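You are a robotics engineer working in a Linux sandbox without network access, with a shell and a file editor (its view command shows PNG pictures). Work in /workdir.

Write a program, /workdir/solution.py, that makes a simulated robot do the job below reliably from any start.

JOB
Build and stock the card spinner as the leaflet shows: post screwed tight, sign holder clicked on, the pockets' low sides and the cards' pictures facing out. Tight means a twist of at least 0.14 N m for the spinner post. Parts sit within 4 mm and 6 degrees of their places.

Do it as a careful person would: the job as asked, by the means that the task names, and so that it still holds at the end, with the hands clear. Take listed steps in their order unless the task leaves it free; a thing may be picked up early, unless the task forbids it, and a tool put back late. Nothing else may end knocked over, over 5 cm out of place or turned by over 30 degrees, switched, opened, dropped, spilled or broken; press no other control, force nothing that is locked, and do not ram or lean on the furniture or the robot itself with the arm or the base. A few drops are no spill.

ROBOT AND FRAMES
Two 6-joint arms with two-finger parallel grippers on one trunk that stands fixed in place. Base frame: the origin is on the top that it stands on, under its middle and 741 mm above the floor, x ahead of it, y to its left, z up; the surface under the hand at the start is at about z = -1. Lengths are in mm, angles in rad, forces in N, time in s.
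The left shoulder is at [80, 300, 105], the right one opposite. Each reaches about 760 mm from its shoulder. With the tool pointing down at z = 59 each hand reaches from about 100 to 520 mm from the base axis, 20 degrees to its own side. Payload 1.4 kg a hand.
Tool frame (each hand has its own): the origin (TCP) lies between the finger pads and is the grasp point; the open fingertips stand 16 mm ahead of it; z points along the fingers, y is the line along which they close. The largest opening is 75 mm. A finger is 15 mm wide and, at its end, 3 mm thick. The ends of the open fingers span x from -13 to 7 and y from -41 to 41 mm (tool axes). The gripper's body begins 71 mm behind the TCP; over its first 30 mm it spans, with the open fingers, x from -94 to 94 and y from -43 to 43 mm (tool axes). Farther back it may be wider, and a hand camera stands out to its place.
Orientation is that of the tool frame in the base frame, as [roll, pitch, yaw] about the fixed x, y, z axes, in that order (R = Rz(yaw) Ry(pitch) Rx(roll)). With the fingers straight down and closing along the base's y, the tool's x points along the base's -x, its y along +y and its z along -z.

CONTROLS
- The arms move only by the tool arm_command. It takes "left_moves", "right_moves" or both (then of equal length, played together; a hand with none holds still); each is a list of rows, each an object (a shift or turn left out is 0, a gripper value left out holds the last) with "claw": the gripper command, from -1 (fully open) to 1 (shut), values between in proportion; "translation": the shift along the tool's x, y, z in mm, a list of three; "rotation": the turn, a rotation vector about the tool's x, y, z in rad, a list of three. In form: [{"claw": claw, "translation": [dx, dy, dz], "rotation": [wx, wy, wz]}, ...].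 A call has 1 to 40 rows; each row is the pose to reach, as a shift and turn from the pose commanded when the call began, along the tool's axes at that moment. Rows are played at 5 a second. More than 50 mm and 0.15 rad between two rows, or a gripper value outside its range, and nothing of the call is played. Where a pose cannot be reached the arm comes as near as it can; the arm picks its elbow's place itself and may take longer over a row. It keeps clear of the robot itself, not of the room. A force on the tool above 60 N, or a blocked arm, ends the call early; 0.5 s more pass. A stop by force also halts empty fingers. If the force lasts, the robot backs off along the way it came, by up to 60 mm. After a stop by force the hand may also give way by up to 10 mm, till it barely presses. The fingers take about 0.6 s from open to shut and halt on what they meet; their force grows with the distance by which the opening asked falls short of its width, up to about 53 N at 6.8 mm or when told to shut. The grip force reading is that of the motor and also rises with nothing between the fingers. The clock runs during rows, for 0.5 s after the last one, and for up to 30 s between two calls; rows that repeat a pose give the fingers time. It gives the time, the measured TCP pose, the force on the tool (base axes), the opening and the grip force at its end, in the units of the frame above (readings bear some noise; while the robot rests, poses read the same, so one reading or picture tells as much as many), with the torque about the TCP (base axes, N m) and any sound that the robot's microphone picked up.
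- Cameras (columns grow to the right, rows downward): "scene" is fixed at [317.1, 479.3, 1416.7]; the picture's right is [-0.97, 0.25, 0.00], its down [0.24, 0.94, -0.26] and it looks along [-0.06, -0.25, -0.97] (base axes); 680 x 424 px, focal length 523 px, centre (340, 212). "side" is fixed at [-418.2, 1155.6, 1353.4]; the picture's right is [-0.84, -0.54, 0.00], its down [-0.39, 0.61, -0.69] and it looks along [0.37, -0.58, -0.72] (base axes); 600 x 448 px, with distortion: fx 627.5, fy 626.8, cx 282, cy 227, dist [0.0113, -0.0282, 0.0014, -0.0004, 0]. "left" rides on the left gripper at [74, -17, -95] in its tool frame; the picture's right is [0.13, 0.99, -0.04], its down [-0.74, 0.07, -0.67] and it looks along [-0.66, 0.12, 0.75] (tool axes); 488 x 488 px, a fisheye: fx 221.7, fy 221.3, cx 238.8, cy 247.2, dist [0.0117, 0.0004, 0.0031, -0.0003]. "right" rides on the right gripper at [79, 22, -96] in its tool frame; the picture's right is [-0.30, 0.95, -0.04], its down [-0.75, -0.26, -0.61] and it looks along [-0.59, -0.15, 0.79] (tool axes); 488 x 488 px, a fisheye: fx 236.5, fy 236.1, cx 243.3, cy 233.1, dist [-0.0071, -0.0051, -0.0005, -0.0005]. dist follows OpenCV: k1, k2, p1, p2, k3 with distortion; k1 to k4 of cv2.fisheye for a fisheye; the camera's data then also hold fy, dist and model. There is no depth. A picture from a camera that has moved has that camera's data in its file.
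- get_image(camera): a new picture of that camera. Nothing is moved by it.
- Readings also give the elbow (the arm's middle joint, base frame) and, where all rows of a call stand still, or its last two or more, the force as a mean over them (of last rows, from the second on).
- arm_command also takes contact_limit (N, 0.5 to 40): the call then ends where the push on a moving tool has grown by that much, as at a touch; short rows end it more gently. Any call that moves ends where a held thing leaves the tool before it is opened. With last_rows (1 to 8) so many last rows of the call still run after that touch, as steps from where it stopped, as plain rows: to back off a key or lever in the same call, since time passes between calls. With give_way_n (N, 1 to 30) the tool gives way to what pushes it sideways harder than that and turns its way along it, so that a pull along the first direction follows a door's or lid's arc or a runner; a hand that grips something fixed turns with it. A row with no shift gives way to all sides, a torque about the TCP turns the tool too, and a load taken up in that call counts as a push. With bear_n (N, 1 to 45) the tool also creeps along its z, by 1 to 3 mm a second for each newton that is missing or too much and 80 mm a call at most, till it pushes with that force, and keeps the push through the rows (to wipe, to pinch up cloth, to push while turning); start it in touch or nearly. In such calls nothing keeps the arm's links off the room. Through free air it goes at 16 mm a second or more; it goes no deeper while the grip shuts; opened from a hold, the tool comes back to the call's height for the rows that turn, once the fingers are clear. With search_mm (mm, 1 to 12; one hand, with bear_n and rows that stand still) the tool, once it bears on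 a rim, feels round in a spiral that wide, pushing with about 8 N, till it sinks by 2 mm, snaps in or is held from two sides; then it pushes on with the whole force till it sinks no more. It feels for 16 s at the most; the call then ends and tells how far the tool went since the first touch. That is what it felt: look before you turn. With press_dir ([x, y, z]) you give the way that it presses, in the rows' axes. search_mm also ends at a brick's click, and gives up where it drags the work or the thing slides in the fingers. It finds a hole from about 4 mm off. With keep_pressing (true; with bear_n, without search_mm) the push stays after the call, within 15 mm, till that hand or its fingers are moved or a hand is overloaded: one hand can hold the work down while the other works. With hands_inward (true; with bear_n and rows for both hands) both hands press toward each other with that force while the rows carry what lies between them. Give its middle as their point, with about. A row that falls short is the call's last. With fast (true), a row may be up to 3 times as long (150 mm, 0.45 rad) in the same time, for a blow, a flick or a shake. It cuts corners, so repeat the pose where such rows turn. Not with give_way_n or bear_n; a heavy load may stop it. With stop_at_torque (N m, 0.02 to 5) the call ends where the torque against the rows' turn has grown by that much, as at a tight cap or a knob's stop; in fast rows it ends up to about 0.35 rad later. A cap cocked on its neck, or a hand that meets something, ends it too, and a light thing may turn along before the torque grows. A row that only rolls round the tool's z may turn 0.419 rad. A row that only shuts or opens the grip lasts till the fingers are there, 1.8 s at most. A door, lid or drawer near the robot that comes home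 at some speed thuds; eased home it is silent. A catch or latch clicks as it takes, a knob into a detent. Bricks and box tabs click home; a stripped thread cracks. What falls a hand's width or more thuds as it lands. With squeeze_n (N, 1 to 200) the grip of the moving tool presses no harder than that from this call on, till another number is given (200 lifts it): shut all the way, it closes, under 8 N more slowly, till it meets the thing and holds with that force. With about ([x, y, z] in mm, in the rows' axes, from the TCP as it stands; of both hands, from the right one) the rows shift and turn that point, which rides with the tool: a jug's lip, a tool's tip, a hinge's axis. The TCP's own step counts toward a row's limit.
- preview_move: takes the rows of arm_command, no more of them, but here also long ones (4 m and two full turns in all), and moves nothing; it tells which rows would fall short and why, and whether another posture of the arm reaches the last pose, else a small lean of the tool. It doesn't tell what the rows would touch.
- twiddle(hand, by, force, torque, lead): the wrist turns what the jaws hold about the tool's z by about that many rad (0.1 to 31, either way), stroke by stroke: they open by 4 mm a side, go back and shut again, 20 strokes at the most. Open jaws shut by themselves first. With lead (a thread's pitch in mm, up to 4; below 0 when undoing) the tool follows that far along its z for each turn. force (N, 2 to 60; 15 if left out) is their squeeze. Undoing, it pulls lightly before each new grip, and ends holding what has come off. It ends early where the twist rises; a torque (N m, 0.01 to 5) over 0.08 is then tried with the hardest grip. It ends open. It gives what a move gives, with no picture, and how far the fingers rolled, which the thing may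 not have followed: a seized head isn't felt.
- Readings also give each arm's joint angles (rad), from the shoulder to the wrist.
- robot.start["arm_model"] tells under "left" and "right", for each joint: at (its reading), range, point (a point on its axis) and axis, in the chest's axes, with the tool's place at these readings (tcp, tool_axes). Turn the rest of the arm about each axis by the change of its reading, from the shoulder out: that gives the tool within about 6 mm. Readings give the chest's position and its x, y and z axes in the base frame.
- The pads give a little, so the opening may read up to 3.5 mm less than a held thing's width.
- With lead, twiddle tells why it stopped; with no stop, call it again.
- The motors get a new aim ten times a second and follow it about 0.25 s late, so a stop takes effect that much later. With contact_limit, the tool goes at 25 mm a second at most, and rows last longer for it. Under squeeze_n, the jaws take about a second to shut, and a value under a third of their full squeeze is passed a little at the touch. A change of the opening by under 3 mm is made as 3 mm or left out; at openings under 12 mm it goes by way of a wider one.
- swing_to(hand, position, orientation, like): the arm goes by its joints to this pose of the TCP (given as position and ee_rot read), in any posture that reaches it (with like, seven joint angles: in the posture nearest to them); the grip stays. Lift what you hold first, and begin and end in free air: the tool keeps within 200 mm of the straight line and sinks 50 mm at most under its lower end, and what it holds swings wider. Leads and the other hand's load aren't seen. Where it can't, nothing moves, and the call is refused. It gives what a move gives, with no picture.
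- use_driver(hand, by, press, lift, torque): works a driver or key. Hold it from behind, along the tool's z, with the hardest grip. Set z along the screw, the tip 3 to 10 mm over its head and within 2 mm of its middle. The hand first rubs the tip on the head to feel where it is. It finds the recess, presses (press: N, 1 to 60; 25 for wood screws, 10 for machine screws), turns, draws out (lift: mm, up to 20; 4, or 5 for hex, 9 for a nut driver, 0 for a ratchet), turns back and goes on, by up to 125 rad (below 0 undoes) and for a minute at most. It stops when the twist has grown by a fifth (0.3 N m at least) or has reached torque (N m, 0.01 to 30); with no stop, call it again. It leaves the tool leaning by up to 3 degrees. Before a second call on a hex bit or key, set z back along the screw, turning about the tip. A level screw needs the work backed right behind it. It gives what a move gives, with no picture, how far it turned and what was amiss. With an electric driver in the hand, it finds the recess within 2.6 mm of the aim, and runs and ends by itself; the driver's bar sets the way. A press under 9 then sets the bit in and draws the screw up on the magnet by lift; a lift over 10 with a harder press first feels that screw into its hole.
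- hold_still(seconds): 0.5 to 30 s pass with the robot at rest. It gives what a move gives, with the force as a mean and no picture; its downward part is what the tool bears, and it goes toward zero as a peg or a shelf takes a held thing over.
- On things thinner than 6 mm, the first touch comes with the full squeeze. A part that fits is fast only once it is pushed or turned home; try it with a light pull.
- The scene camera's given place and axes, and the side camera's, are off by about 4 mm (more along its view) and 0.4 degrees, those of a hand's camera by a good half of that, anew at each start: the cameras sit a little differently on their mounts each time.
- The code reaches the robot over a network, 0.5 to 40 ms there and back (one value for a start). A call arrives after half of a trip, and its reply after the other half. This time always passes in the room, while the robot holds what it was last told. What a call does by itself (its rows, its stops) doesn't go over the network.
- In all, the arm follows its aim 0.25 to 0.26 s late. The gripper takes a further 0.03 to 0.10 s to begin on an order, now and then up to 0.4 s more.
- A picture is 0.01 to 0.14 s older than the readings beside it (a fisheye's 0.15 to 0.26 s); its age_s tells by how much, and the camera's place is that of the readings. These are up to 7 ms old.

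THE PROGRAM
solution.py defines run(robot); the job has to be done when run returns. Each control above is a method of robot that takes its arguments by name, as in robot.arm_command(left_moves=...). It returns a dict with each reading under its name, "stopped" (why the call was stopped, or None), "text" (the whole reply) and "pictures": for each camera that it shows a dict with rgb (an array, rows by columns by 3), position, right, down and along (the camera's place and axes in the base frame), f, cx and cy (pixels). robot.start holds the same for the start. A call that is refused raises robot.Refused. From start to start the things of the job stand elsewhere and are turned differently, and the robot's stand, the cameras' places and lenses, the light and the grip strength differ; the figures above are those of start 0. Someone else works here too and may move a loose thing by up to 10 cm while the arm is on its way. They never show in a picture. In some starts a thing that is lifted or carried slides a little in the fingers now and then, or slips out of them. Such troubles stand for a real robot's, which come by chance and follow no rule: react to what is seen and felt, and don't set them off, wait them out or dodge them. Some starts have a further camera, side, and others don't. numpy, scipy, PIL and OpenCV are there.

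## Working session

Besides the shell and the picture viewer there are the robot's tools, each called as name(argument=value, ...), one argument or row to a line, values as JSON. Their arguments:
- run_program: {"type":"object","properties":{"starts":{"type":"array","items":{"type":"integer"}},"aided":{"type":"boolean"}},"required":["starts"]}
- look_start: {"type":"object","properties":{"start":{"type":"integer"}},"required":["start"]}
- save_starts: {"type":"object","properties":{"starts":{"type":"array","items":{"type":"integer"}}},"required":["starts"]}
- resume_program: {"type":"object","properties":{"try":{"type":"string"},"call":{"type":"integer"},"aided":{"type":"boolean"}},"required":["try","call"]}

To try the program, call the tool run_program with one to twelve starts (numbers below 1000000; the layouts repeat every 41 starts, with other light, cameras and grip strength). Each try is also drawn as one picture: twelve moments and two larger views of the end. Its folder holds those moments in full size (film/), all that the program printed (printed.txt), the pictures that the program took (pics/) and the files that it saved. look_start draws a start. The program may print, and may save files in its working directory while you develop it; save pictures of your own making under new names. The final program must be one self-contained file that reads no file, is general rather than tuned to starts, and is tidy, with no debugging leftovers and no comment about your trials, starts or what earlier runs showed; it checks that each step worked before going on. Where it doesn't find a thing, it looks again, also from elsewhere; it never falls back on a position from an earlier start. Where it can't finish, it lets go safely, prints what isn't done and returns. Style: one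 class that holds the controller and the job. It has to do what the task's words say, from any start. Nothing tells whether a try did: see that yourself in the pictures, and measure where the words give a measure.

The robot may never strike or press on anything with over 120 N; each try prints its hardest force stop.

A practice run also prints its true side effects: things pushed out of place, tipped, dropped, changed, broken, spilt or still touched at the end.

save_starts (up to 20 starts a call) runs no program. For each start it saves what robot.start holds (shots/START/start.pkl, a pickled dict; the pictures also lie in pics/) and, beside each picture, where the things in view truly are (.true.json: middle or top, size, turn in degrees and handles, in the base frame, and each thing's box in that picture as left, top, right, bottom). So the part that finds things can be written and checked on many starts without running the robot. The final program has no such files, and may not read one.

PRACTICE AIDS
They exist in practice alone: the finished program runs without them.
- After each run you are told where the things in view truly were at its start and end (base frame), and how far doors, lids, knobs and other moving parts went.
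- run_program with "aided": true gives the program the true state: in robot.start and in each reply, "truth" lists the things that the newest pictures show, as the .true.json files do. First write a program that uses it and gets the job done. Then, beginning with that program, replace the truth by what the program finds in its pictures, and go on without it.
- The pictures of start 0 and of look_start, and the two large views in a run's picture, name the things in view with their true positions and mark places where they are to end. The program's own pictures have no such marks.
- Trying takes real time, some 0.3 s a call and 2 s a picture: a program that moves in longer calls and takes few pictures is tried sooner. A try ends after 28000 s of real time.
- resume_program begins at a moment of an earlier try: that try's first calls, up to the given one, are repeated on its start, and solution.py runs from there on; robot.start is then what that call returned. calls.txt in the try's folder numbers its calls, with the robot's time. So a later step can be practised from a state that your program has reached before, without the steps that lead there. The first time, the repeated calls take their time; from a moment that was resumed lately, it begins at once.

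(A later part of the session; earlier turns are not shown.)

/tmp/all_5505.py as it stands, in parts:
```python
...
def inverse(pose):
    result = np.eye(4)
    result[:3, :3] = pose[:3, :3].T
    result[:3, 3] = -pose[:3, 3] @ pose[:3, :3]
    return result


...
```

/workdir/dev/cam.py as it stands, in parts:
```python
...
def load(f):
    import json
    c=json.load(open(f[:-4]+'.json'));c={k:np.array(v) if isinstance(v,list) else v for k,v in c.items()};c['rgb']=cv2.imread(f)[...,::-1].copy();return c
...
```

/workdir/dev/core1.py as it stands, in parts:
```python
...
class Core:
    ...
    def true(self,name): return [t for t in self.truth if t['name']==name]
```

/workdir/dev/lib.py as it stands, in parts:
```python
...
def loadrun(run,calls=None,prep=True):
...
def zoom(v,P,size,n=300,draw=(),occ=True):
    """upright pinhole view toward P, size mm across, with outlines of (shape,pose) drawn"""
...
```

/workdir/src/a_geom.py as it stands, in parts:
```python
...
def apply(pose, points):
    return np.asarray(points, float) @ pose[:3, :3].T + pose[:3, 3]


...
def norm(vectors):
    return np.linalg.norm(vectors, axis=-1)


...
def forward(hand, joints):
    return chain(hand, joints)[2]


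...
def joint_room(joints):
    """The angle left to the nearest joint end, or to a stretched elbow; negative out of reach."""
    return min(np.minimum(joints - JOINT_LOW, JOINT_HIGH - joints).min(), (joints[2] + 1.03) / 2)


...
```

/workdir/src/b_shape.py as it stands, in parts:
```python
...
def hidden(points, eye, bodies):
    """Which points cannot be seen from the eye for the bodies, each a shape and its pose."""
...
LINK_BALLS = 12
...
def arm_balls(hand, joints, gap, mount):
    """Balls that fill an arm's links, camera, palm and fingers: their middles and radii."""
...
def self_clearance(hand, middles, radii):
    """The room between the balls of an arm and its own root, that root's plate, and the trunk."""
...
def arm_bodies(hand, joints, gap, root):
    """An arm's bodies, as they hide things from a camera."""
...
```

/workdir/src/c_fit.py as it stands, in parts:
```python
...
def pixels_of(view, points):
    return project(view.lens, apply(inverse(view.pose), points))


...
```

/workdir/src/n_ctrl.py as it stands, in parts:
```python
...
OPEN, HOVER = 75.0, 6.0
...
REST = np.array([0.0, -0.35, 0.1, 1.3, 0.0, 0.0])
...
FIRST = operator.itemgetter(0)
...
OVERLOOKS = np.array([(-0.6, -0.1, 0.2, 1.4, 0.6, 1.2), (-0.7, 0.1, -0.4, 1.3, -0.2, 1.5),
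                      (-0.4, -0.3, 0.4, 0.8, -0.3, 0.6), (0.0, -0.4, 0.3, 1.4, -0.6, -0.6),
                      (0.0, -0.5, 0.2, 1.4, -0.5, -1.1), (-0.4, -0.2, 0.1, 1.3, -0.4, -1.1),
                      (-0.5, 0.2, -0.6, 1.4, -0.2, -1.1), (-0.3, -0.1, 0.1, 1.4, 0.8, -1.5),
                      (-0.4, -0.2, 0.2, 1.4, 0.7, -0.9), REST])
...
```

run_program(
  starts=[474,412,496,500,530,526,529,531,532,536],
  aided=true,
)

```text
start 474: the program ran to its end; ended at 2009 s after 1144 calls; force stops 0; side effects: none; picture: runs/067_start474/film.png
truly, at the start (base frame, mm): thrust bearing middle [286.0, 309.0, 9.0], turned -116.0 degrees; spinner turntable middle [383.0, 439.0, 23.0], turned -6.0 degrees; oval sign middle [441.0, 301.0, 35.0], turned -70.0 degrees; card pocket middle [235.0, -44.0, 37.0], turned 84.0 degrees; sleeved greeting middle [222.0, -155.0, 70.0], turned -95.0 degrees; card pocket middle [280.0, -48.0, 37.0], turned 85.0 degrees; sleeved greeting middle [267.0, -159.0, 70.0], turned -95.0 degrees; card pocket middle [326.0, -52.0, 37.0], turned 85.0 degrees; sleeved greeting middle [313.0, -163.0, 70.0], turned -95.0 degrees; card pocket middle [371.0, -56.0, 37.0], turned 85.0 degrees; sleeved greeting middle [358.0, -167.0, 70.0], turned -95.0 degrees; card pocket middle [417.0, -60.0, 37.0], turned 85.0 degrees; sleeved greeting middle [404.0, -171.0, 70.0], turned -95.0 degrees; spinner post middle [409.0, 291.0, 61.0], turned -106.0 degrees; sign holder middle [361.0, 301.0, 18.0], turned 105.0 degrees; turntable board middle [378.0, 402.0, 7.0], turned -97.0 degrees
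truly, at the end (base frame, mm): thrust bearing middle [385.0, 88.0, 20.0], turned -153.0 degrees; spinner turntable middle [386.0, 88.0, 43.0], turned -36.0 degrees; oval sign middle [385.0, 88.0, 217.0], turned -30.0 degrees; card pocket middle [341.0, 26.0, 65.0], turned -35.0 degrees; sleeved greeting middle [461.0, 115.0, 102.0], turned 109.0 degrees; card pocket middle [313.0, 112.0, 65.0], turned -108.0 degrees; sleeved greeting middle [432.0, 24.0, 102.0], turned 36.0 degrees; card pocket middle [458.0, 113.0, 65.0], turned 109.0 degrees; sleeved greeting middle [384.0, 168.0, 102.0], turned -178.0 degrees; card pocket middle [431.0, 26.0, 65.0], turned 36.0 degrees; sleeved greeting middle [338.0, 24.0, 102.0], turned -35.0 degrees; card pocket middle [385.0, 165.0, 65.0], turned -179.0 degrees; sleeved greeting middle [310.0, 113.0, 102.0], turned -107.0 degrees; spinner post middle [385.0, 88.0, 124.0], turned -51.0 degrees; sign holder middle [385.0, 88.0, 187.0], turned 75.0 degrees; tea towel middle [252.0, -453.0, 16.0], its own corners [[242.0, -581.0, -5.0], [305.0, -447.0, -3.0], [233.0, -360.0, -5.0], [151.0, -514.0, -5.0]], 22% lying open
Looking again: the card is not home yet.
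The spinner is built and stocked.

start 412: the program ran to its end; ended at 2348 s after 1251 calls; force stops 0; side effects: none; picture: runs/067_start412/film.png
truly, at the start (base frame, mm): thrust bearing middle [219.0, 287.0, 7.0], turned 98.0 degrees; spinner turntable middle [300.0, 433.0, 21.0], turned 79.0 degrees; oval sign middle [385.0, 313.0, 34.0], turned 88.0 degrees; card pocket middle [236.0, -52.0, 36.0], turned 91.0 degrees; sleeved greeting middle [235.0, -166.0, 70.0], turned -89.0 degrees; card pocket middle [283.0, -51.0, 36.0], turned 91.0 degrees; sleeved greeting middle [282.0, -166.0, 70.0], turned -89.0 degrees; card pocket middle [330.0, -51.0, 36.0], turned 91.0 degrees; sleeved greeting middle [329.0, -165.0, 70.0], turned -89.0 degrees; card pocket middle [377.0, -50.0, 36.0], turned 91.0 degrees; sleeved greeting middle [376.0, -164.0, 70.0], turned -89.0 degrees; card pocket middle [424.0, -49.0, 36.0], turned 91.0 degrees; sleeved greeting middle [423.0, -164.0, 70.0], turned -89.0 degrees; spinner post middle [350.0, 285.0, 61.0], turned 111.0 degrees; sign holder middle [271.0, 309.0, 17.0], turned -148.0 degrees; turntable board middle [300.0, 396.0, 5.0], turned -89.0 degrees
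truly, at the end (base frame, mm): thrust bearing middle [404.0, 125.0, 19.0], turned 86.0 degrees; spinner turntable middle [404.0, 125.0, 43.0], turned 39.0 degrees; oval sign middle [404.0, 125.0, 221.0], turned -30.0 degrees; card pocket middle [399.0, 204.0, 65.0], turned -176.0 degrees; sleeved greeting middle [399.0, 203.0, 103.0], turned -175.0 degrees; card pocket middle [328.0, 145.0, 65.0], turned -104.0 degrees; sleeved greeting middle [480.0, 154.0, 103.0], turned 111.0 degrees; card pocket middle [478.0, 154.0, 65.0], turned 111.0 degrees; sleeved greeting middle [456.0, 62.0, 103.0], turned 39.0 degrees; card pocket middle [454.0, 64.0, 65.0], turned 39.0 degrees; sleeved greeting middle [360.0, 57.0, 103.0], turned -32.0 degrees; card pocket middle [362.0, 58.0, 65.0], turned -32.0 degrees; sleeved greeting middle [325.0, 146.0, 103.0], turned -104.0 degrees; spinner post middle [404.0, 125.0, 126.0], turned -94.0 degrees; sign holder middle [404.0, 125.0, 191.0], turned 138.0 degrees; tea towel middle [297.0, -459.0, 14.0], its own corners [[301.0, -587.0, -7.0], [350.0, -447.0, -5.0], [269.0, -367.0, -7.0], [203.0, -529.0, -7.0]], 22% lying open
The spinner is built and stocked.

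start 496: the program ran to its end; ended at 2070 s after 1163 calls; force stops 0; side effects: none; picture: runs/067_start496/film.png
truly, at the start (base frame, mm): thrust bearing middle [276.0, 191.0, 12.0], turned 67.0 degrees; spinner turntable middle [367.0, 303.0, 25.0], turned -16.0 degrees; oval sign middle [440.0, 176.0, 36.0], turned 16.0 degrees; card pocket middle [237.0, -174.0, 38.0], turned 87.0 degrees; sleeved greeting middle [234.0, -273.0, 67.0], turned -93.0 degrees; card pocket middle [277.0, -176.0, 38.0], turned 87.0 degrees; sleeved greeting middle [275.0, -275.0, 67.0], turned -93.0 degrees; card pocket middle [318.0, -179.0, 38.0], turned 88.0 degrees; sleeved greeting middle [315.0, -278.0, 67.0], turned -93.0 degrees; card pocket middle [359.0, -181.0, 38.0], turned 87.0 degrees; sleeved greeting middle [356.0, -280.0, 67.0], turned -93.0 degrees; card pocket middle [399.0, -183.0, 38.0], turned 87.0 degrees; sleeved greeting middle [396.0, -282.0, 67.0], turned -93.0 degrees; spinner post middle [375.0, 193.0, 59.0], turned -59.0 degrees; sign holder middle [324.0, 183.0, 21.0], turned 145.0 degrees; turntable board middle [362.0, 271.0, 10.0], turned -99.0 degrees
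truly, at the end (base frame, mm): thrust bearing middle [398.0, -45.0, 22.0], turned 130.0 degrees; spinner turntable middle [398.0, -45.0, 43.0], turned 34.0 degrees; oval sign middle [398.0, -46.0, 197.0], turned -45.0 degrees; card pocket middle [401.0, 23.0, 63.0], turned 179.0 degrees; sleeved greeting middle [401.0, 25.0, 96.0], turned 179.0 degrees; card pocket middle [436.0, -102.0, 63.0], turned 34.0 degrees; sleeved greeting middle [466.0, -25.0, 96.0], turned 106.0 degrees; card pocket middle [357.0, -100.0, 63.0], turned -38.0 degrees; sleeved greeting middle [437.0, -104.0, 96.0], turned 34.0 degrees; card pocket middle [334.0, -23.0, 63.0], turned -110.0 degrees; sleeved greeting middle [358.0, -99.0, 96.0], turned -38.0 degrees; card pocket middle [464.0, -27.0, 63.0], turned 106.0 degrees; sleeved greeting middle [331.0, -22.0, 96.0], turned -110.0 degrees; spinner post middle [398.0, -45.0, 115.0], turned -69.0 degrees; sign holder middle [398.0, -45.0, 171.0], turned 130.0 degrees; tea towel middle [256.0, -576.0, 21.0], its own corners [[251.0, -704.0, 1.0], [310.0, -568.0, 2.0], [235.0, -483.0, 1.0], [158.0, -639.0, 1.0]], 22% lying open
The spinner is built and stocked.

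start 500: the program ran to its end; ended at 1866 s after 1066 calls; force stops 0; side effects: none; picture: runs/067_start500/film.png
truly, at the start (base frame, mm): thrust bearing middle [200.0, 410.0, 11.0], turned -67.0 degrees; spinner turntable middle [264.0, 540.0, 24.0], turned -69.0 degrees; oval sign middle [352.0, 454.0, 35.0], turned 87.0 degrees; card pocket middle [201.0, 48.0, 37.0], turned 93.0 degrees; sleeved greeting middle [202.0, -51.0, 66.0], turned -87.0 degrees; card pocket middle [242.0, 50.0, 37.0], turned 93.0 degrees; sleeved greeting middle [243.0, -49.0, 66.0], turned -87.0 degrees; card pocket middle [283.0, 52.0, 37.0], turned 93.0 degrees; sleeved greeting middle [284.0, -48.0, 66.0], turned -87.0 degrees; card pocket middle [323.0, 54.0, 37.0], turned -86.0 degrees; sleeved greeting middle [325.0, -46.0, 66.0], turned -87.0 degrees; card pocket middle [364.0, 56.0, 37.0], turned 93.0 degrees; sleeved greeting middle [366.0, -44.0, 66.0], turned -87.0 degrees; spinner post middle [320.0, 405.0, 58.0], turned 114.0 degrees; sign holder middle [249.0, 413.0, 20.0], turned 36.0 degrees; turntable board middle [266.0, 508.0, 10.0], turned -86.0 degrees
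truly, at the end (base frame, mm): thrust bearing middle [319.0, 215.0, 22.0], turned -44.0 degrees; spinner turntable middle [318.0, 215.0, 43.0], turned 147.0 degrees; oval sign middle [318.0, 215.0, 198.0], turned -15.0 degrees; card pocket middle [322.0, 146.0, 62.0], turned 4.0 degrees; sleeved greeting middle [356.0, 276.0, 95.0], turned 147.0 degrees; card pocket middle [254.0, 190.0, 62.0], turned -68.0 degrees; sleeved greeting middle [272.0, 270.0, 95.0], turned -141.0 degrees; card pocket middle [275.0, 268.0, 62.0], turned -141.0 degrees; sleeved greeting middle [387.0, 196.0, 95.0], turned 75.0 degrees; card pocket middle [355.0, 273.0, 62.0], turned 147.0 degrees; sleeved greeting middle [324.0, 145.0, 95.0], turned 5.0 degrees; card pocket middle [385.0, 198.0, 62.0], turned 75.0 degrees; sleeved greeting middle [253.0, 190.0, 95.0], turned -68.0 degrees; spinner post middle [318.0, 215.0, 115.0], turned -90.0 degrees; sign holder middle [318.0, 215.0, 171.0], turned -22.0 degrees; tea towel middle [270.0, -343.0, 20.0], its own corners [[279.0, -471.0, 0.0], [322.0, -329.0, 1.0], [238.0, -253.0, 0.0], [179.0, -417.0, 0.0]], 22% lying open
The spinner is built and stocked.

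start 530: the program ran to its end; ended at 1915 s after 1074 calls; force stops 0; side effects: none; picture: runs/067_start530/film.png
truly, at the start (base frame, mm): thrust bearing middle [200.0, 342.0, 6.0], turned 86.0 degrees; spinner turntable middle [240.0, 464.0, 19.0], turned 97.0 degrees; oval sign middle [339.0, 372.0, 30.0], turned 94.0 degrees; card pocket middle [223.0, -32.0, 32.0], turned 94.0 degrees; sleeved greeting middle [233.0, -135.0, 63.0], turned -86.0 degrees; card pocket middle [266.0, -29.0, 32.0], turned 94.0 degrees; sleeved greeting middle [276.0, -132.0, 63.0], turned -86.0 degrees; card pocket middle [309.0, -26.0, 32.0], turned 95.0 degrees; sleeved greeting middle [319.0, -130.0, 63.0], turned -86.0 degrees; card pocket middle [351.0, -23.0, 32.0], turned 94.0 degrees; sleeved greeting middle [361.0, -127.0, 63.0], turned -86.0 degrees; card pocket middle [394.0, -21.0, 32.0], turned 94.0 degrees; sleeved greeting middle [404.0, -124.0, 63.0], turned -86.0 degrees; spinner post middle [297.0, 343.0, 55.0], turned -2.0 degrees; sign holder middle [248.0, 312.0, 14.0], turned -4.0 degrees; card spinner leaflet middle [502.0, 318.0, 125.0], turned -82.0 degrees
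truly, at the end (base frame, mm): thrust bearing middle [310.0, 198.0, 16.0], turned -100.0 degrees; spinner turntable middle [310.0, 197.0, 38.0], turned 10.0 degrees; oval sign middle [310.0, 197.0, 200.0], turned 150.0 degrees; card pocket middle [341.0, 262.0, 59.0], turned 155.0 degrees; sleeved greeting middle [343.0, 264.0, 93.0], turned 155.0 degrees; card pocket middle [381.0, 188.0, 59.0], turned 82.0 degrees; sleeved greeting middle [255.0, 248.0, 93.0], turned -134.0 degrees; card pocket middle [258.0, 247.0, 59.0], turned -134.0 degrees; sleeved greeting middle [383.0, 187.0, 93.0], turned 82.0 degrees; card pocket middle [323.0, 127.0, 59.0], turned 11.0 degrees; sleeved greeting middle [324.0, 125.0, 93.0], turned 11.0 degrees; card pocket middle [247.0, 163.0, 59.0], turned -61.0 degrees; sleeved greeting middle [245.0, 162.0, 93.0], turned -61.0 degrees; spinner post middle [310.0, 197.0, 114.0], turned 88.0 degrees; sign holder middle [310.0, 197.0, 173.0], turned 26.0 degrees; turntable board middle [248.0, 431.0, 4.0], turned -77.0 degrees
The spinner is built and stocked.

start 526: the program ran to its end; ended at 2215 s after 1245 calls; force stops 0; side effects: none; picture: runs/067_start526/film.png
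truly, at the start (base frame, mm): thrust bearing middle [440.0, 268.0, 3.0], turned -89.0 degrees; spinner turntable middle [377.0, 390.0, 20.0], turned -103.0 degrees; oval sign middle [401.0, 176.0, 32.0], turned 97.0 degrees; card pocket middle [224.0, -185.0, 34.0], turned 89.0 degrees; sleeved greeting middle [219.0, -288.0, 64.0], turned -91.0 degrees; card pocket middle [267.0, -186.0, 34.0], turned 89.0 degrees; sleeved greeting middle [261.0, -289.0, 64.0], turned -91.0 degrees; card pocket middle [309.0, -187.0, 34.0], turned 89.0 degrees; sleeved greeting middle [303.0, -291.0, 64.0], turned -91.0 degrees; card pocket middle [352.0, -187.0, 34.0], turned 89.0 degrees; sleeved greeting middle [347.0, -291.0, 64.0], turned -91.0 degrees; card pocket middle [394.0, -188.0, 34.0], turned 87.0 degrees; sleeved greeting middle [389.0, -292.0, 64.0], turned -91.0 degrees; spinner post middle [370.0, 176.0, 56.0], turned 12.0 degrees; sign holder middle [334.0, 230.0, 16.0], turned -162.0 degrees; turntable board middle [322.0, 275.0, 5.0], turned -88.0 degrees
truly, at the end (base frame, mm): thrust bearing middle [378.0, 14.0, 18.0], turned 32.0 degrees; spinner turntable middle [379.0, 14.0, 39.0], turned 115.0 degrees; oval sign middle [379.0, 15.0, 201.0], turned 135.0 degrees; card pocket middle [444.0, 45.0, 60.0], turned 115.0 degrees; sleeved greeting middle [306.0, 29.0, 94.0], turned -101.0 degrees; card pocket middle [308.0, 28.0, 60.0], turned -101.0 degrees; sleeved greeting middle [344.0, -51.0, 94.0], turned -28.0 degrees; card pocket middle [428.0, -38.0, 60.0], turned 43.0 degrees; sleeved greeting middle [370.0, 88.0, 94.0], turned -172.0 degrees; card pocket middle [345.0, -48.0, 60.0], turned -29.0 degrees; sleeved greeting middle [430.0, -39.0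, 94.0], turned 43.0 degrees; card pocket middle [370.0, 85.0, 60.0], turned -172.0 degrees; sleeved greeting middle [446.0, 46.0, 94.0], turned 115.0 degrees; spinner post middle [378.0, 15.0, 114.0], turned 99.0 degrees; sign holder middle [378.0, 15.0, 173.0], turned 169.0 degrees; tea towel middle [271.0, -571.0, 15.0], its own corners [[273.0, -699.0, -5.0], [324.0, -560.0, -4.0], [245.0, -479.0, -5.0], [176.0, -639.0, -5.0]], 22% lying open
Looking again: the holder is not home yet.
The spinner is built and stocked.

start 529: the program ran to its end; ended at 2084 s after 1165 calls; force stops 0; side effects: none; picture: runs/067_start529/film.png
truly, at the start (base frame, mm): thrust bearing middle [238.0, 42.0, 7.0], turned 89.0 degrees; spinner turntable middle [279.0, 183.0, 20.0], turned -73.0 degrees; oval sign middle [399.0, 72.0, 32.0], turned 68.0 degrees; card pocket middle [271.0, -307.0, 34.0], turned 94.0 degrees; sleeved greeting middle [282.0, -408.0, 63.0], turned -86.0 degrees; card pocket middle [312.0, -304.0, 34.0], turned 94.0 degrees; sleeved greeting middle [323.0, -404.0, 63.0], turned -86.0 degrees; card pocket middle [354.0, -301.0, 34.0], turned 94.0 degrees; sleeved greeting middle [364.0, -401.0, 63.0], turned -86.0 degrees; card pocket middle [395.0, -298.0, 34.0], turned 94.0 degrees; sleeved greeting middle [406.0, -398.0, 63.0], turned -86.0 degrees; card pocket middle [436.0, -294.0, 34.0], turned 94.0 degrees; sleeved greeting middle [447.0, -395.0, 63.0], turned -86.0 degrees; spinner post middle [347.0, 48.0, 55.0], turned 106.0 degrees; sign holder middle [287.0, 54.0, 16.0], turned -27.0 degrees; turntable board middle [287.0, 151.0, 6.0], turned -76.0 degrees
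truly, at the end (base frame, mm): thrust bearing middle [325.0, -88.0, 18.0], turned 40.0 degrees; spinner turntable middle [325.0, -88.0, 39.0], turned 115.0 degrees; oval sign middle [325.0, -89.0, 197.0], turned 45.0 degrees; card pocket middle [372.0, -139.0, 59.0], turned 44.0 degrees; sleeved greeting middle [254.0, -73.0, 93.0], turned -101.0 degrees; card pocket middle [388.0, -58.0, 59.0], turned 115.0 degrees; sleeved greeting middle [315.0, -17.0, 93.0], turned -173.0 degrees; card pocket middle [316.0, -19.0, 59.0], turned -173.0 degrees; sleeved greeting middle [390.0, -58.0, 93.0], turned 115.0 degrees; card pocket middle [256.0, -75.0, 59.0], turned -101.0 degrees; sleeved greeting middle [373.0, -138.0, 93.0], turned 44.0 degrees; card pocket middle [291.0, -150.0, 59.0], turned -29.0 degrees; sleeved greeting middle [290.0, -152.0, 93.0], turned -29.0 degrees; spinner post middle [324.0, -89.0, 112.0], turned -33.0 degrees; sign holder middle [324.0, -89.0, 170.0], turned -42.0 degrees; yellow t-shirt middle [197.0, 479.0, 24.0], its own corners (two of the hem, then the upper outer ends) [[208.0, 530.0, -4.0], [214.0, 464.0, -4.0], [231.0, 398.0, -4.0], [148.0, 536.0, -4.0]], the middle of its top edge [191.0, 422.0, 17.0], 20% lying open
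The spinner is built and stocked.

start 531: the program ran to its end; ended at 2036 s after 1141 calls; force stops 0; side effects: none; picture: runs/067_start531/film.png
truly, at the start (base frame, mm): thrust bearing middle [182.0, 237.0, 9.0], turned -100.0 degrees; spinner turntable middle [283.0, 368.0, 24.0], turned 132.0 degrees; oval sign middle [374.0, 212.0, 37.0], turned -132.0 degrees; card pocket middle [161.0, -122.0, 39.0], turned 91.0 degrees; sleeved greeting middle [167.0, -236.0, 72.0], turned -89.0 degrees; card pocket middle [208.0, -121.0, 39.0], turned 91.0 degrees; sleeved greeting middle [214.0, -235.0, 72.0], turned -89.0 degrees; card pocket middle [255.0, -120.0, 39.0], turned 91.0 degrees; sleeved greeting middle [260.0, -234.0, 72.0], turned -89.0 degrees; card pocket middle [301.0, -119.0, 39.0], turned 91.0 degrees; sleeved greeting middle [307.0, -233.0, 72.0], turned -89.0 degrees; card pocket middle [348.0, -119.0, 39.0], turned 91.0 degrees; sleeved greeting middle [354.0, -232.0, 72.0], turned -89.0 degrees; spinner post middle [313.0, 218.0, 63.0], turned 45.0 degrees; sign holder middle [244.0, 204.0, 19.0], turned -78.0 degrees; turntable board middle [278.0, 331.0, 7.0], turned -98.0 degrees
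truly, at the end (base frame, mm): thrust bearing middle [342.0, 35.0, 21.0], turned -125.0 degrees; spinner turntable middle [343.0, 35.0, 45.0], turned -24.0 degrees; oval sign middle [342.0, 35.0, 222.0], turned 134.0 degrees; card pocket middle [265.0, 43.0, 67.0], turned -95.0 degrees; sleeved greeting middle [327.0, 114.0, 105.0], turned -168.0 degrees; card pocket middle [401.0, -17.0, 67.0], turned 48.0 degrees; sleeved greeting middle [262.0, 43.0, 105.0], turned -95.0 degrees; card pocket middle [410.0, 74.0, 67.0], turned 120.0 degrees; sleeved greeting middle [310.0, -40.0, 105.0], turned -23.0 degrees; card pocket middle [326.0, 112.0, 67.0], turned -168.0 degrees; sleeved greeting middle [404.0, -18.0, 105.0], turned 48.0 degrees; card pocket middle [311.0, -37.0, 67.0], turned -23.0 degrees; sleeved greeting middle [412.0, 77.0, 105.0], turned 120.0 degrees; spinner post middle [342.0, 35.0, 127.0], turned -88.0 degrees; sign holder middle [342.0, 35.0, 192.0], turned -47.0 degrees; tea towel middle [198.0, -544.0, 16.0], its own corners [[195.0, -672.0, -4.0], [251.0, -535.0, -3.0], [175.0, -451.0, -4.0], [100.0, -609.0, -4.0]], 22% lying open
The spinner is built and stocked.

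start 532: the program ran to its end; ended at 198 s after 136 calls; force stops 0; side effects: none; picture: runs/067_start532/film.png
truly, at the start (base frame, mm): thrust bearing middle [49.0, 505.0, 8.0], turned -131.0 degrees; spinner turntable middle [70.0, 656.0, 21.0], turned 165.0 degrees; oval sign middle [194.0, 572.0, 33.0], turned -59.0 degrees; card pocket middle [146.0, 147.0, 35.0], turned 106.0 degrees; sleeved greeting middle [178.0, 47.0, 66.0], turned -74.0 degrees; card pocket middle [188.0, 158.0, 35.0], turned 106.0 degrees; sleeved greeting middle [219.0, 59.0, 66.0], turned -74.0 degrees; card pocket middle [229.0, 170.0, 35.0], turned -73.0 degrees; sleeved greeting middle [261.0, 70.0, 66.0], turned -74.0 degrees; card pocket middle [270.0, 182.0, 35.0], turned 106.0 degrees; sleeved greeting middle [302.0, 82.0, 66.0], turned -74.0 degrees; card pocket middle [312.0, 194.0, 35.0], turned 106.0 degrees; sleeved greeting middle [343.0, 94.0, 66.0], turned -74.0 degrees; spinner post middle [123.0, 553.0, 57.0], turned 46.0 degrees; sign holder middle [97.0, 524.0, 17.0], turned 11.0 degrees; card spinner leaflet middle [446.0, 366.0, 128.0], turned -82.0 degrees
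truly, at the end (base frame, mm): thrust bearing middle [49.0, 505.0, 8.0], turned -131.0 degrees; spinner turntable middle [70.0, 656.0, 21.0], turned 165.0 degrees; oval sign middle [194.0, 572.0, 33.0], turned -59.0 degrees; card pocket middle [146.0, 147.0, 35.0], turned 106.0 degrees; sleeved greeting middle [178.0, 47.0, 66.0], turned -74.0 degrees; card pocket middle [188.0, 158.0, 35.0], turned 106.0 degrees; sleeved greeting middle [219.0, 59.0, 66.0], turned -74.0 degrees; card pocket middle [229.0, 170.0, 35.0], turned -73.0 degrees; sleeved greeting middle [261.0, 70.0, 66.0], turned -74.0 degrees; card pocket middle [270.0, 182.0, 35.0], turned 106.0 degrees; sleeved greeting middle [302.0, 82.0, 66.0], turned -74.0 degrees; card pocket middle [312.0, 194.0, 35.0], turned 106.0 degrees; sleeved greeting middle [343.0, 94.0, 66.0], turned -74.0 degrees; spinner post middle [123.0, 553.0, 57.0], turned 46.0 degrees; sign holder middle [97.0, 524.0, 17.0], turned 11.0 degrees; card spinner leaflet middle [446.0, 366.0, 128.0], turned -82.0 degrees
RuntimeError: the turntable was not found

start 536: the program ran to its end; ended at 1926 s after 1098 calls; force stops 0; side effects: none; picture: runs/067_start536/film.png
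truly, at the start (base frame, mm): thrust bearing middle [216.0, 315.0, 6.0], turned 152.0 degrees; spinner turntable middle [276.0, 454.0, 19.0], turned -16.0 degrees; oval sign middle [385.0, 343.0, 30.0], turned 114.0 degrees; card pocket middle [248.0, -52.0, 32.0], turned 93.0 degrees; sleeved greeting middle [256.0, -156.0, 63.0], turned -87.0 degrees; card pocket middle [291.0, -50.0, 32.0], turned 93.0 degrees; sleeved greeting middle [299.0, -154.0, 63.0], turned -87.0 degrees; card pocket middle [333.0, -48.0, 32.0], turned 93.0 degrees; sleeved greeting middle [342.0, -152.0, 63.0], turned -87.0 degrees; card pocket middle [376.0, -46.0, 32.0], turned 93.0 degrees; sleeved greeting middle [384.0, -150.0, 63.0], turned -87.0 degrees; card pocket middle [418.0, -44.0, 32.0], turned 93.0 degrees; sleeved greeting middle [427.0, -148.0, 63.0], turned -87.0 degrees; spinner post middle [325.0, 316.0, 55.0], turned 153.0 degrees; sign holder middle [267.0, 321.0, 14.0], turned -103.0 degrees; spinner foot middle [372.0, 209.0, 32.0], turned -67.0 degrees
truly, at the end (base frame, mm): thrust bearing middle [373.0, 207.0, 16.0], turned 75.0 degrees; spinner turntable middle [373.0, 208.0, 38.0], turned -116.0 degrees; oval sign middle [373.0, 207.0, 200.0], turned 165.0 degrees; card pocket middle [308.0, 239.0, 59.0], turned -116.0 degrees; sleeved greeting middle [305.0, 239.0, 93.0], turned -116.0 degrees; card pocket middle [323.0, 156.0, 59.0], turned -43.0 degrees; sleeved greeting middle [382.0, 282.0, 93.0], turned 172.0 degrees; card pocket middle [382.0, 279.0, 59.0], turned 172.0 degrees; sleeved greeting middle [445.0, 222.0, 93.0], turned 100.0 degrees; card pocket middle [407.0, 145.0, 59.0], turned 29.0 degrees; sleeved greeting middle [409.0,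 143.0, 93.0], turned 29.0 degrees; card pocket middle [443.0, 221.0, 59.0], turned 100.0 degrees; sleeved greeting middle [322.0, 154.0, 93.0], turned -43.0 degrees; spinner post middle [373.0, 207.0, 113.0], turned -123.0 degrees; sign holder middle [373.0, 207.0, 172.0], turned -73.0 degrees; tea towel middle [337.0, -424.0, 14.0], its own corners [[353.0, -551.0, -7.0], [388.0, -407.0, -5.0], [301.0, -336.0, -7.0], [250.0, -503.0, -7.0]], 22% lying open
The spinner is built and stocked.
```

```bash
cd /workdir; cat dev/final.py; python3 dev/final.py 067; python3 - <<'E'
import glob,json
f=sorted(glob.glob('/workdir/shots/*/pics/*scene.true.json'))[0]
T=json.load(open(f));print(type(T), T.keys() if isinstance(T,dict) else '')
T=T if isinstance(T,list) else T['things']
print([t for t in T if t['name']=='sleeved greeting'][0]);print([t for t in T if t['name']=='card pocket'][0]);print({t['name'] for t in T})
E
ls start0 start0/pics; grep -c RIGHT runs/067*/trace.txt
```

```text
"""final state by the last truth of each thing: worst offsets and tilts"""
import sys,glob,pickle,numpy as np
for r in sys.argv[1:]:
  for f in sorted(glob.glob('/workdir/runs/%s*/log.pkl'%r)):
    V=[v for v in pickle.load(open(f,'rb'))['views'] if v['truth']][-8:];T={}
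    for v in V:
        for t in v['truth']:
            if 'centre' in t: T[t['name'],round(t['yaw']/20) if t['name'] in('card pocket','sleeved greeting') else 0]=t
    if ('spinner turntable',0) not in T: continue
    c=np.array(T['spinner turntable',0]['centre']);g=lambda n:[t for k,t in T.items() if k[0]==n]
    rad=lambda t:round(float(np.hypot(*(t['centre']-c)[:2])))
    print(f.split('/')[-2],'P',[(rad(t),t['tilt']) for t in g('card pocket')],'C',[(rad(t),t['tilt']) for t in g('sleeved greeting')],'S',[(rad(t),t['tilt']) for n in('oval sign','sign holder','spinner post') for t in g(n)])
067_start412 P [(79, 0), (79, 0), (79, 0), (79, 0), (79, 0)] C [(78, 0), (81, 4), (82, 2), (81, 2), (82, 3)] S [(0, 0), (0, 0), (0, 0)]
067_start474 P [(77, 0), (77, 0), (76, 0), (77, 0), (77, 0)] C [(80, 4), (79, 3), (80, 4), (80, 3), (80, 3)] S [(1, 0), (1, 0), (1, 0)]
067_start496 P [(68, 0), (69, 0), (69, 0), (68, 0), (68, 0)] C [(70, 3), (71, 3), (71, 3), (67, 0), (71, 4)] S [(1, 0), (0, 0), (0, 0)]
067_start500 P [(69, 0), (69, 0), (68, 0), (69, 0), (69, 0)] C [(72, 4), (72, 4), (72, 4), (70, 2), (70, 1)] S [(0, 0), (0, 0), (0, 0)]
067_start526 P [(72, 0), (72, 0), (71, 0), (71, 0), (72, 0)] C [(75, 3), (74, 4), (75, 4), (74, 3), (74, 4)] S [(1, 0), (1, 0), (1, 0)]
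067_start529 P [(69, 0), (70, 0), (70, 0), (70, 0), (71, 0)] C [(73, 3), (72, 3), (72, 3), (69, 0), (73, 3)] S [(1, 0), (1, 0), (1, 0)]
067_start530 P [(72, 0), (72, 0), (72, 0), (71, 0), (72, 0)] C [(75, 3), (75, 4), (74, 3), (73, 2), (74, 3)] S [(0, 0), (0, 0), (0, 0)]
067_start531 P [(78, 0), (78, 0), (78, 0), (79, 0), (79, 0)] C [(81, 4), (81, 4), (82, 4), (81, 4), (81, 4)] S [(1, 0), (1, 0), (1, 0)]
067_start532 P [(522, 0), (511, 0)] C [(625, 4)] S [(150, 0), (135, 0), (116, 0)]
067_start536 P [(72, 0), (72, 0), (72, 0), (72, 0), (71, 0)] C [(75, 4), (75, 3), (73, 3), (74, 4), (74, 3)] S [(1, 0), (1, 0), (1, 0)]
<class 'dict'> dict_keys(['time_s', 'things'])
{'name': 'sleeved greeting', 'centre': [245.0, -168.0, 75.0], 'size': [87.0, 3.0, 119.0], 'yaw': -90.0, 'tilt': 4, 'foot_top_z': [16.0, 135.0], 'box': [302, 91, 315, 136]}
{'name': 'card pocket', 'centre': [241.0, -55.0, 42.0], 'size': [97.0, 13.0, 74.0], 'yaw': 90.0, 'tilt': 0, 'foot_top_z': [5.0, 79.0], 'box': [314, 134, 326, 174]}
{'spinner post', 'spinner turntable', 'sleeved greeting', 'card pocket', 'thrust bearing', 'oval sign', 'spinner foot', 'sign holder'}
start0:
pics

start0/pics:
000_left.json
000_left.png
000_right.json
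000_right.png
000_scene.json
000_scene.png
000_side.json
000_side.png
runs/067_start412/trace.txt:0
runs/067_start474/trace.txt:0
runs/067_start496/trace.txt:0
runs/067_start500/trace.txt:0
runs/067_start526/trace.txt:0
runs/067_start529/trace.txt:0
runs/067_start530/trace.txt:0
runs/067_start531/trace.txt:0
runs/067_start532/trace.txt:0
runs/067_start536/trace.txt:0
```

```bash
cd /workdir; grep -h "^DONE card" runs/067*/trace.txt | python3 -c "
import sys,re
R={}
for l in sys.stdin:
    v=re.search(r'\[([^\]]*)\]',l).group(1).split();R.setdefault(re.search(r'tilt \S+/(\d+)',l).group(1),[]).append((float(v[4]),float(l.split()[2])))
for k in sorted(R): print(k,sorted(R[k]))"; dev/tt 067_start474 "." 170 | grep -B32 "MISHAP" | head -40; head -c 1500 runs/067_start532/trace.txt | head -3; dev/tt 067_start532 "^[a-zA-Z]" 170 | head -20;  ls runs | grep -E "start(40|81|122|163|204|245|286|327|368|409|450|491)$"
```

```text
0 [(-0.6, 0.64), (-0.4, 0.58), (-0.4, 0.74), (-0.3, 0.57), (0.0, 0.67), (0.7, 0.71)]
1 [(0.2, 0.67), (0.4, 0.69), (1.0, 0.66), (1.0, 0.75), (1.1, 0.64), (1.1, 0.66), (1.6, 0.66)]
2 [(1.5, 0.73), (1.9, 0.64), (1.9, 0.79), (2.0, 0.64), (2.1, 0.75), (2.1, 0.77), (2.6, 0.58), (3.2, 0.69)]
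3 [(1.9, 0.61), (2.1, 0.66), (2.1, 0.68), (2.2, 0.55), (2.4, 0.66), (2.5, 0.67), (2.6, 0.58), (2.6, 0.72), (2.6, 0.73), (2.7, 0.6), (2.7, 0.73), (2.7, 0.73), (2.9, 0.58), (3.0, 0.66), (3.1, 0.76), (3.3, 0.77), (3.3, 0.79), (3.4, 0.7), (3.7, 0.69), (3.7, 0.72), (3.9, 0.66), (4.1, 0.55)]
4 [(3.1, 0.62), (3.4, 0.81), (4.1, 0.64)]
 anchor right 0.61 262 -0.1 0. 0.3
stack own err -3.2 1. -2.2 yaw -1 tilt 0.0/0 anchor
fit 154 pocket 951 share 0.55 160 d 0.2 0. -0. 0. -0. 0.4 err -3.3 1. -2.2 yaw -0 tilt 0.0/0
fit 155 card 951 share 0.74 84 d 0.2 -0.1 0. -0. 0.1 -0. err -3.9 0.2 -2.2 yaw -0 tilt 0.3/0
fit 156 card 951 share 0.33 0.74 84 d 0.2 -0.1 0. -0. 0.1 -0. err -3.9 0.2 -2.2 yaw -0 tilt 0.3/0
 952 r glide<enter 4 308. 107.8 163.5 lag -0.4 0.4 1.5 F -3 -4 -2 Tz -0.05 gap 3.1 24.5 t 1672.4
 953 r glide<enter 2 308.3 107.7 163.6 lag -0.6 0.5 4.6 F 0 0 0 Tz 0 gap 3.1 24.3 t 1673.3
 954 r glide<enter 2 308.2 107.4 158.9 lag -0.8 0.6 2.9 F 0 0 0 Tz -0.03 gap 3.1 23.6 t 1674.2
 955 r glide<enter 2 307.9 106.9 154.5 lag -1.1 0.2 1.4 F 0 0 0 Tz -0.05 gap 3.1 24.3 t 1675.1
 956 r glide<enter 2 308.7 106.7 151.5 lag -1. -0.3 1.4 F 0 0 0 Tz -0.03 gap 3.1 23.8 t 1676.1
 957 r glide<enter 2 308.9 106.9 148.6 lag -1.1 0.1 1.5 F 0 1 0 Tz -0.03 gap 3.1 23.9 t 1677.0
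 958 r glide<enter 2 308.8 106.7 145.8 lag -1.1 -0.2 1.7 F -1 0 0 Tz 0.04 gap 3.1 24.7 t 1677.9
PECK card 1.2 0.8 0.3 0.8 20.5 aim 19.76 mouth 28.76
 959 r glide<slide_home 4 309.1 106.3 139.2 lag -0.6 -0.7 1.3 F 1 0 0 Tz -0.01 gap 3.1 24.5 t 1679.2
 960 r glide<slide_home 4 309.3 106.3 132.7 lag -0.5 -0.6 1.4 F 1 1 0 Tz 0 gap 3.1 24.2 t 1680.5
 961 r glide<slide_home 4 309.5 106.3 127.2 lag -1.1 -0.2 2.4 F 1 0 1 Tz -0.04 gap 3.1 24.3 t 1681.9
 962 r glide<slide_home 2 308.3 105.4 123.8 lag -1.6 -1.5 1.3 F 0 1 5 Tz 0.02 gap 3.1 24 t 1682.8
HOME 0.7 2.4 -1.5 2.41
 963 r let_go<carry_out 1 309.2 106.1 125.7 lag -0.5 -0.9 3.3 F -3 -4 0 Tz -0.01 gap 3.1 24.2 t 1683.5
 964 r let_go<carry_out 1 309.6 106.5 127.2 lag 0. 0.1 2.6 F -3 -2 -2 Tz 0.01 gap 3.1 24.5 t 1684.2
 965 r move_fingers<let_go 4 309.8 106.7 126.3 lag -0.1 0.5 1.7 F 0 0 0 Tz 0.02 gap 17.1 0 t 1685.8
 966 r glide<let_go 11 295.5 56.8 182.7 lag 0.4 0.9 -4.3 F 0 1 -1 Tz -0.01 gap 17.1 0.1 t 1688.5
stack 968 970 0.5 644 moved 0.2 0.2 0.2 -0.4 err -3.9 1.2 -2.2 yaw -0 tilt 0.0/0
 anchor right 0.51 645 0.2 0.4 -0.7
 anchor right 0.57 303 -0.1 -0. 0.1
 anchor left 0 0 0. 0. 0.
 anchor left 0 0 0. 0. 0.
stack own err -4.1 0.5 -1.5 yaw 0 tilt 0.0/0 anchor
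fit 157 card 968 970 share 0.29 0.52 0.52 0.49 0.38 58 d -0.7 -0. 0. 0.3 1.7 0. err -3. 1.1 -2. yaw -1 tilt 1.7/2
fit 158 card 968 970 share 0.27 0.62 39 d 2.7 0. -0.1 -0. 1.4 -1. err -6. 1.7 12.9 yaw -2 tilt 1.4/2
fit 159 card 968 970 share 0.3 0.69 43 d -2.4 0.1 -0.7 -0.7 3.2 0.1 err -3.1 -0. 11.7 yaw -1 tilt 3.3/2
DONE card 0.69 43 0.69 -2.4 0.1 13.7 -0.7 3.2 0.1 err -2.1 0.5 -2. yaw -1 tilt 0.0/2 set
MISHAP the card is not home yet call 970
  1 l follow<overlook 7 [291.7 297.8 237.3] lag [-0.5 -0.8 -1.8] F [1 0 2] Tz -0.07 gap 75.0 0.0 t 2.0
  2 r follow<overlook 8 [ 291.2 -297.3  237.9] lag [-1.   0.7 -1.2] F [1 0 0] Tz -0.04 gap 75.0 0.2 t 4.2
  3 l follow<overlook 2 [291.3 297.7 237.9] lag [-0.9 -1.8 -1.2] F [0 0 0] Tz 0.02 gap 75.0 0.1 t 5.1
left -0.08 0.2 0.12 0.34 1.32 -1.72 1.45 0.05 0.18 -1.32 -1.34 0.81 4473
right 0.05 -0.18 0.72 3.78 0.28 -0.15 18.85 -0.05 -0.91 -0.75 -2.61 -1.95 4473
seek turntable None 0.17
seek turntable None 0.14
seek turntable None 0.11
Traceback most recent call last:
RuntimeError: the turntable was not found
STATE fail 132
031_start204
033_start204
034_start204
035_start204
036_start204
037_start204
041_start245
043_start245
044_start245
045_start245
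046_start245
047_start245
048_start245
049_start245
059_start450
060_start450
```

```bash
cd /workdir; sed -n 114,210p src/c_fit.py; cd dev; rm -f v.png; python3 - <<'E'
from lib import *
d=loadrun('067_start532');V=[v for v in d['views'] if v.hand=='left']
P=np.array([70.,656,21]);ims=[]
for v in V[:20]:
    im=zoom(v,P,300,200,[]);cv2.putText(im,'%d %s'%(v.call,pixels_of(v,P[None])[0].round()),(2,12),0,.4,(255,255,0));ims.append(im)
ims+=[ims[0]*0]*(20-len(ims))
cv2.imwrite('v.png',np.vstack([np.hstack(ims[i:i+5]) for i in (0,5,10,15)])[...,::-1])
E
```

```text
# ---------------------------------------------------------------------------- finding

def ramp(values, zero, one):
    return np.clip((values - zero) / (one - zero), 0, 1)


def colour_map(view, colour):
    """How well each pixel has a colour, with the hand's own dark grey fingers as the standard."""
    rgb = cv2.GaussianBlur(view.rgb.astype(np.float32), (0, 0), 0.8) + 2
    tones = np.log(rgb / sample(rgb, view.finger_pixels).mean(0))
    light, red, blue = tones.mean(2), tones[..., 0] - tones[..., 1], tones[..., 2] - tones[..., 1]
    if colour == "pink":
        return ramp(red, 0.18, 0.3) * ramp(blue, 0.03, 0.12)
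    if colour == "teal":
        return ramp(red, -0.32, -0.48)
    if colour == "brass":
        return ramp(blue, -0.35, -0.6) * ramp(red, 0.08, 0.22)
    grey = ramp(np.hypot(red, blue + (0.04 if colour == "cream" else -0.03)), 0.15, 0.08)
    grey = grey * {"white": ramp(light, 0.5, 0.85), "cream": ramp(light, 0.45, 0.75), "steel": 1}[colour]
    return cv2.morphologyEx(grey, cv2.MORPH_CLOSE, np.ones((5, 5)))


def unhidden(view):
    """Where a view shows the room and not the robot."""
    if not hasattr(view, "room"):
        rows, columns = np.mgrid[2:view.shown.shape[0]:4, 2:view.shown.shape[1]:4]
        far = apply(view.pose, 900 * sight_lines(view.lens, np.c_[columns.ravel(), rows.ravel()]))
        free = np.float32(~hidden(far, view.pose[:3, 3], view.robot)).reshape(rows.shape)
        view.room = view.shown * cv2.resize(cv2.erode(free, np.ones((3, 3))), view.shown.shape[::-1])
    return view.room


def colour_agreement(views, colour, points):
    """How far the views agree that points have a colour."""
    votes, voters = 0.0, 0.4
    for view in views:
        pixels = pixels_of(view, points)
        weight = sample(unhidden(view), pixels) * np.minimum(400 / norm(points - view.pose[:3, 3]), 1) ** 2
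        votes, voters = votes + weight * sample(colour_map(view, colour), pixels), voters + weight
    return np.float32(votes / voters)


def likely_poses(views, kind, bodies, centre, extent):
    """Poses where a kind's section has its colour and the space around has not, and how clearly."""
    cell, section = 3.0, kind.section
    xs, ys = (np.arange(centre[i] - extent[i], centre[i] + extent[i], cell) for i in (0, 1))
    points = np.dstack(np.meshgrid(xs, ys, centre[2] + section.middle[2], indexing="ij"))
    agreement = colour_agreement(views, kind.colour, points) ** 2
    steps = cell * np.arange(-int(section.reach / cell) - 10, int(section.reach / cell) + 11)
    around = np.dstack(np.meshgrid(steps, steps, section.middle[2], indexing="ij"))

    def mean_over(region):
        return cv2.filter2D(agreement, -1, region / region.sum())

    responses = []
    for yaw in kind.yaws:
        local = apply(turn(2, -yaw), around)
        distance = distance_to(section, local)
        sides = [mean_over((abs(distance - 22) < 6) & (side * local[..., i] > 0))
                 for i in (0, 1) for side in (-1, 1)]
        responses.append(mean_over(distance < 2) - np.max(sides, 0) - 0.5 * np.mean(sides, 0))
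    response, poses = np.max(responses, 0), []
    while response.max() > max([0.03] + [0.4 * clear for _, clear in poses]) and len(poses) < 5:
        best = np.unravel_index(response.argmax(), response.shape)
        if all(distance_to(shape, apply(inverse(pose), points[best])) > 4 for shape, pose in bodies):
            yaw = kind.yaws[np.argmax([each[best] for each in responses])]
            poses.append((upright(np.r_[points[best][:2], centre[2]], yaw), response[best]))
        response[norm(points - points[best]) < max(0.3 * section.reach, 20)] = 0
    return poses


def point_cloud(views, matches):
    """Places of the room that matched features agree on."""
    i, j, here, there = matches
    cameras = np.array([view.pose for view in views])
    a, b = (np.einsum("nij,nj->ni", cameras[k, :3, :3], ways) for k, ways in ((i, here), (j, there)))
    normal, between = np.cross(a, b), cameras[j, :3, 3] - cameras[i, :3, 3]
    depths = (np.cross(between, b) * normal).sum(1) / (norm(normal) ** 2 + 1e-9)
    good = (abs(sight_line_misses(cameras, matches)[0]) < 0.004) & (norm(normal) > 0.15) & (depths > 80)
    for index, view in enumerate(views):
        good[i == index] &= sample(unhidden(view), project(view.lens, here[i == index])) > 0.5
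    points = (cameras[i, :3, 3] + depths[:, None] * a)[good]
    return points[KDTree(points).query(points, k=[4])[0][:, 0] < 8]


def print_seen(view, patch, text, bodies):
    """How much a view shows of the place for a text in a flat patch (a grid of points), and how much
    speaks for the text being there (over 0) or against it. Glare hides it, and so tells nothing."""
    seen = np.all([in_sight(view, patch.reshape(-1, 3) - drop * UP, bodies) for drop in (0, 5)], axis=0)
    seen, (rows, columns) = seen.reshape(text.shape), np.indices(text.shape)
    if not seen[text].any():
        return 0.0, 0.0
    tones = sample(view.tones, pixels_of(view, patch))[seen]
    shading = np.dstack([text, np.ones(text.shape), rows, columns, rows * columns])[seen]
    darkness = -np.linalg.lstsq(shading, tones.mean(1), rcond=None)[0][0]
    return seen[text].mean(), np.clip(darkness / 0.04 - 1, np.mean(tones > np.log(248 + 30)) - 1, 1.5)
```

View /workdir/dev/v.png

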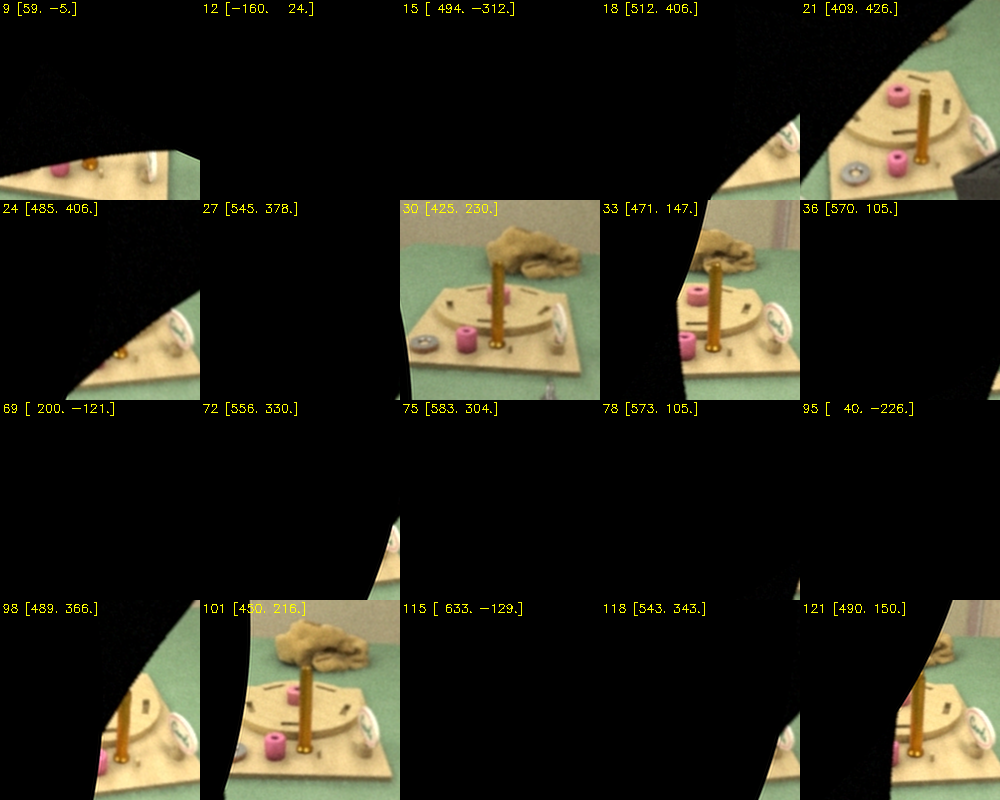

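```bash
cd /workdir/dev; cat > t106.py <<'E'
from lib import *
np.set_printoptions(precision=2,suppress=True,linewidth=200)
d=loadrun('067_start532');job=d['job'];v0=[v for v in d['views'] if v.hand=='left'][0];mount=v0.mount
T=np.array([(70,656,20),(0,560,20),(150,760,20),(250,650,20)],float)
def info(q,start=REST):
    lo=[];sc=[];ymax=[];xmax=[]
    for j in np.linspace(start,q,8):
        m,r=arm_balls('left',j,OPEN,mount);lo.append((m[:,2]-r)[LINK_BALLS-3:].min());sc.append(self_clearance('left',m,r));ymax.append((m[:,1]+r).max());xmax.append((m[:,0]+r).max())
    return np.array([min(lo),min(sc),max(ymax),max(xmax),(m[:,1]-r).min()])
def off(q):
    cam=forward('left',q)@mount;P=apply(inverse(cam),T);return np.arctan2(norm(P[:,:2]),P[:,2]),cam[:3,3]
for q in OVERLOOKS: print(q,info(q).round(),off(q)[0],off(q)[1].round())
rng=np.random.default_rng(0);G=[]
for q in rng.uniform((-.9,-.8,-.7,.5,-1.2,-1.9),(.1,.3,.6,1.45,1.2,1.9),(40000,6)).round(1):
    a,eye=off(q)
    if a.max()>0.62 or joint_room(q)<0.1: continue
    if hidden(T,eye,arm_bodies('left',q,OPEN,np.eye(4))).any(): continue
    I=info(q)
    if I[0]>215 and I[1]>50 and I[2]<425 and I[3]<430 and I[4]>20: G.append((norm(eye-T[0]),q,I,a,eye))
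print(len(G));G.sort(key=FIRST);E=[]
for g in G:
    if all(norm(g[4]-e)>70 for e in E): E.append(g[4]);print(round(g[0]),g[1],g[2].round(),g[3],g[4].round())
E
python3 t106.py | head -34
```

```text
[-0.6 -0.1  0.2  1.4  0.6  1.2] [182.  64. 374. 390.  83.] [1.28 1.26 1.32 1.14] [291. 303. 332.]
[-0.7  0.1 -0.4  1.3 -0.2  1.5] [226.  69. 374. 415. -17.] [1.9  1.76 2.04 1.99] [386. 169. 345.]
[-0.4 -0.3  0.4  0.8 -0.3  0.6] [161.  69. 374. 404.  85.] [2.58 2.56 2.52 2.33] [260. 256. 199.]
[ 0.  -0.4  0.3  1.4 -0.6 -0.6] [192.  67. 374. 345. 148.] [1.35 1.41 1.31 1.11] [144. 192. 325.]
[ 0.  -0.5  0.2  1.4 -0.5 -1.1] [218.  69. 374. 345. 142.] [1.09 1.16 1.04 0.86] [164. 162. 377.]
[-0.4 -0.2  0.1  1.3 -0.4 -1.1] [205.  69. 374. 371.  67.] [1.27 1.31 1.23 1.08] [187.  97. 347.]
[-0.5  0.2 -0.6  1.4 -0.2 -1.1] [226.  69. 374. 444.  16.] [1.42 1.5  1.35 1.2 ] [260.  41. 391.]
[-0.3 -0.1  0.1  1.4  0.8 -1.5] [190.  69. 385. 409. 150.] [0.8  1.   0.61 0.53] [315. 179. 218.]
[-0.4 -0.2  0.2  1.4  0.7 -0.9] [174.  69. 374. 383. 145.] [1.06 1.27 0.89 0.72] [209. 195. 218.]
[ 0.   -0.35  0.1   1.3   0.    0.  ] [226.  69. 374. 345. 226.] [1.53 1.7  1.38 1.15] [173. 286. 284.]
0
```

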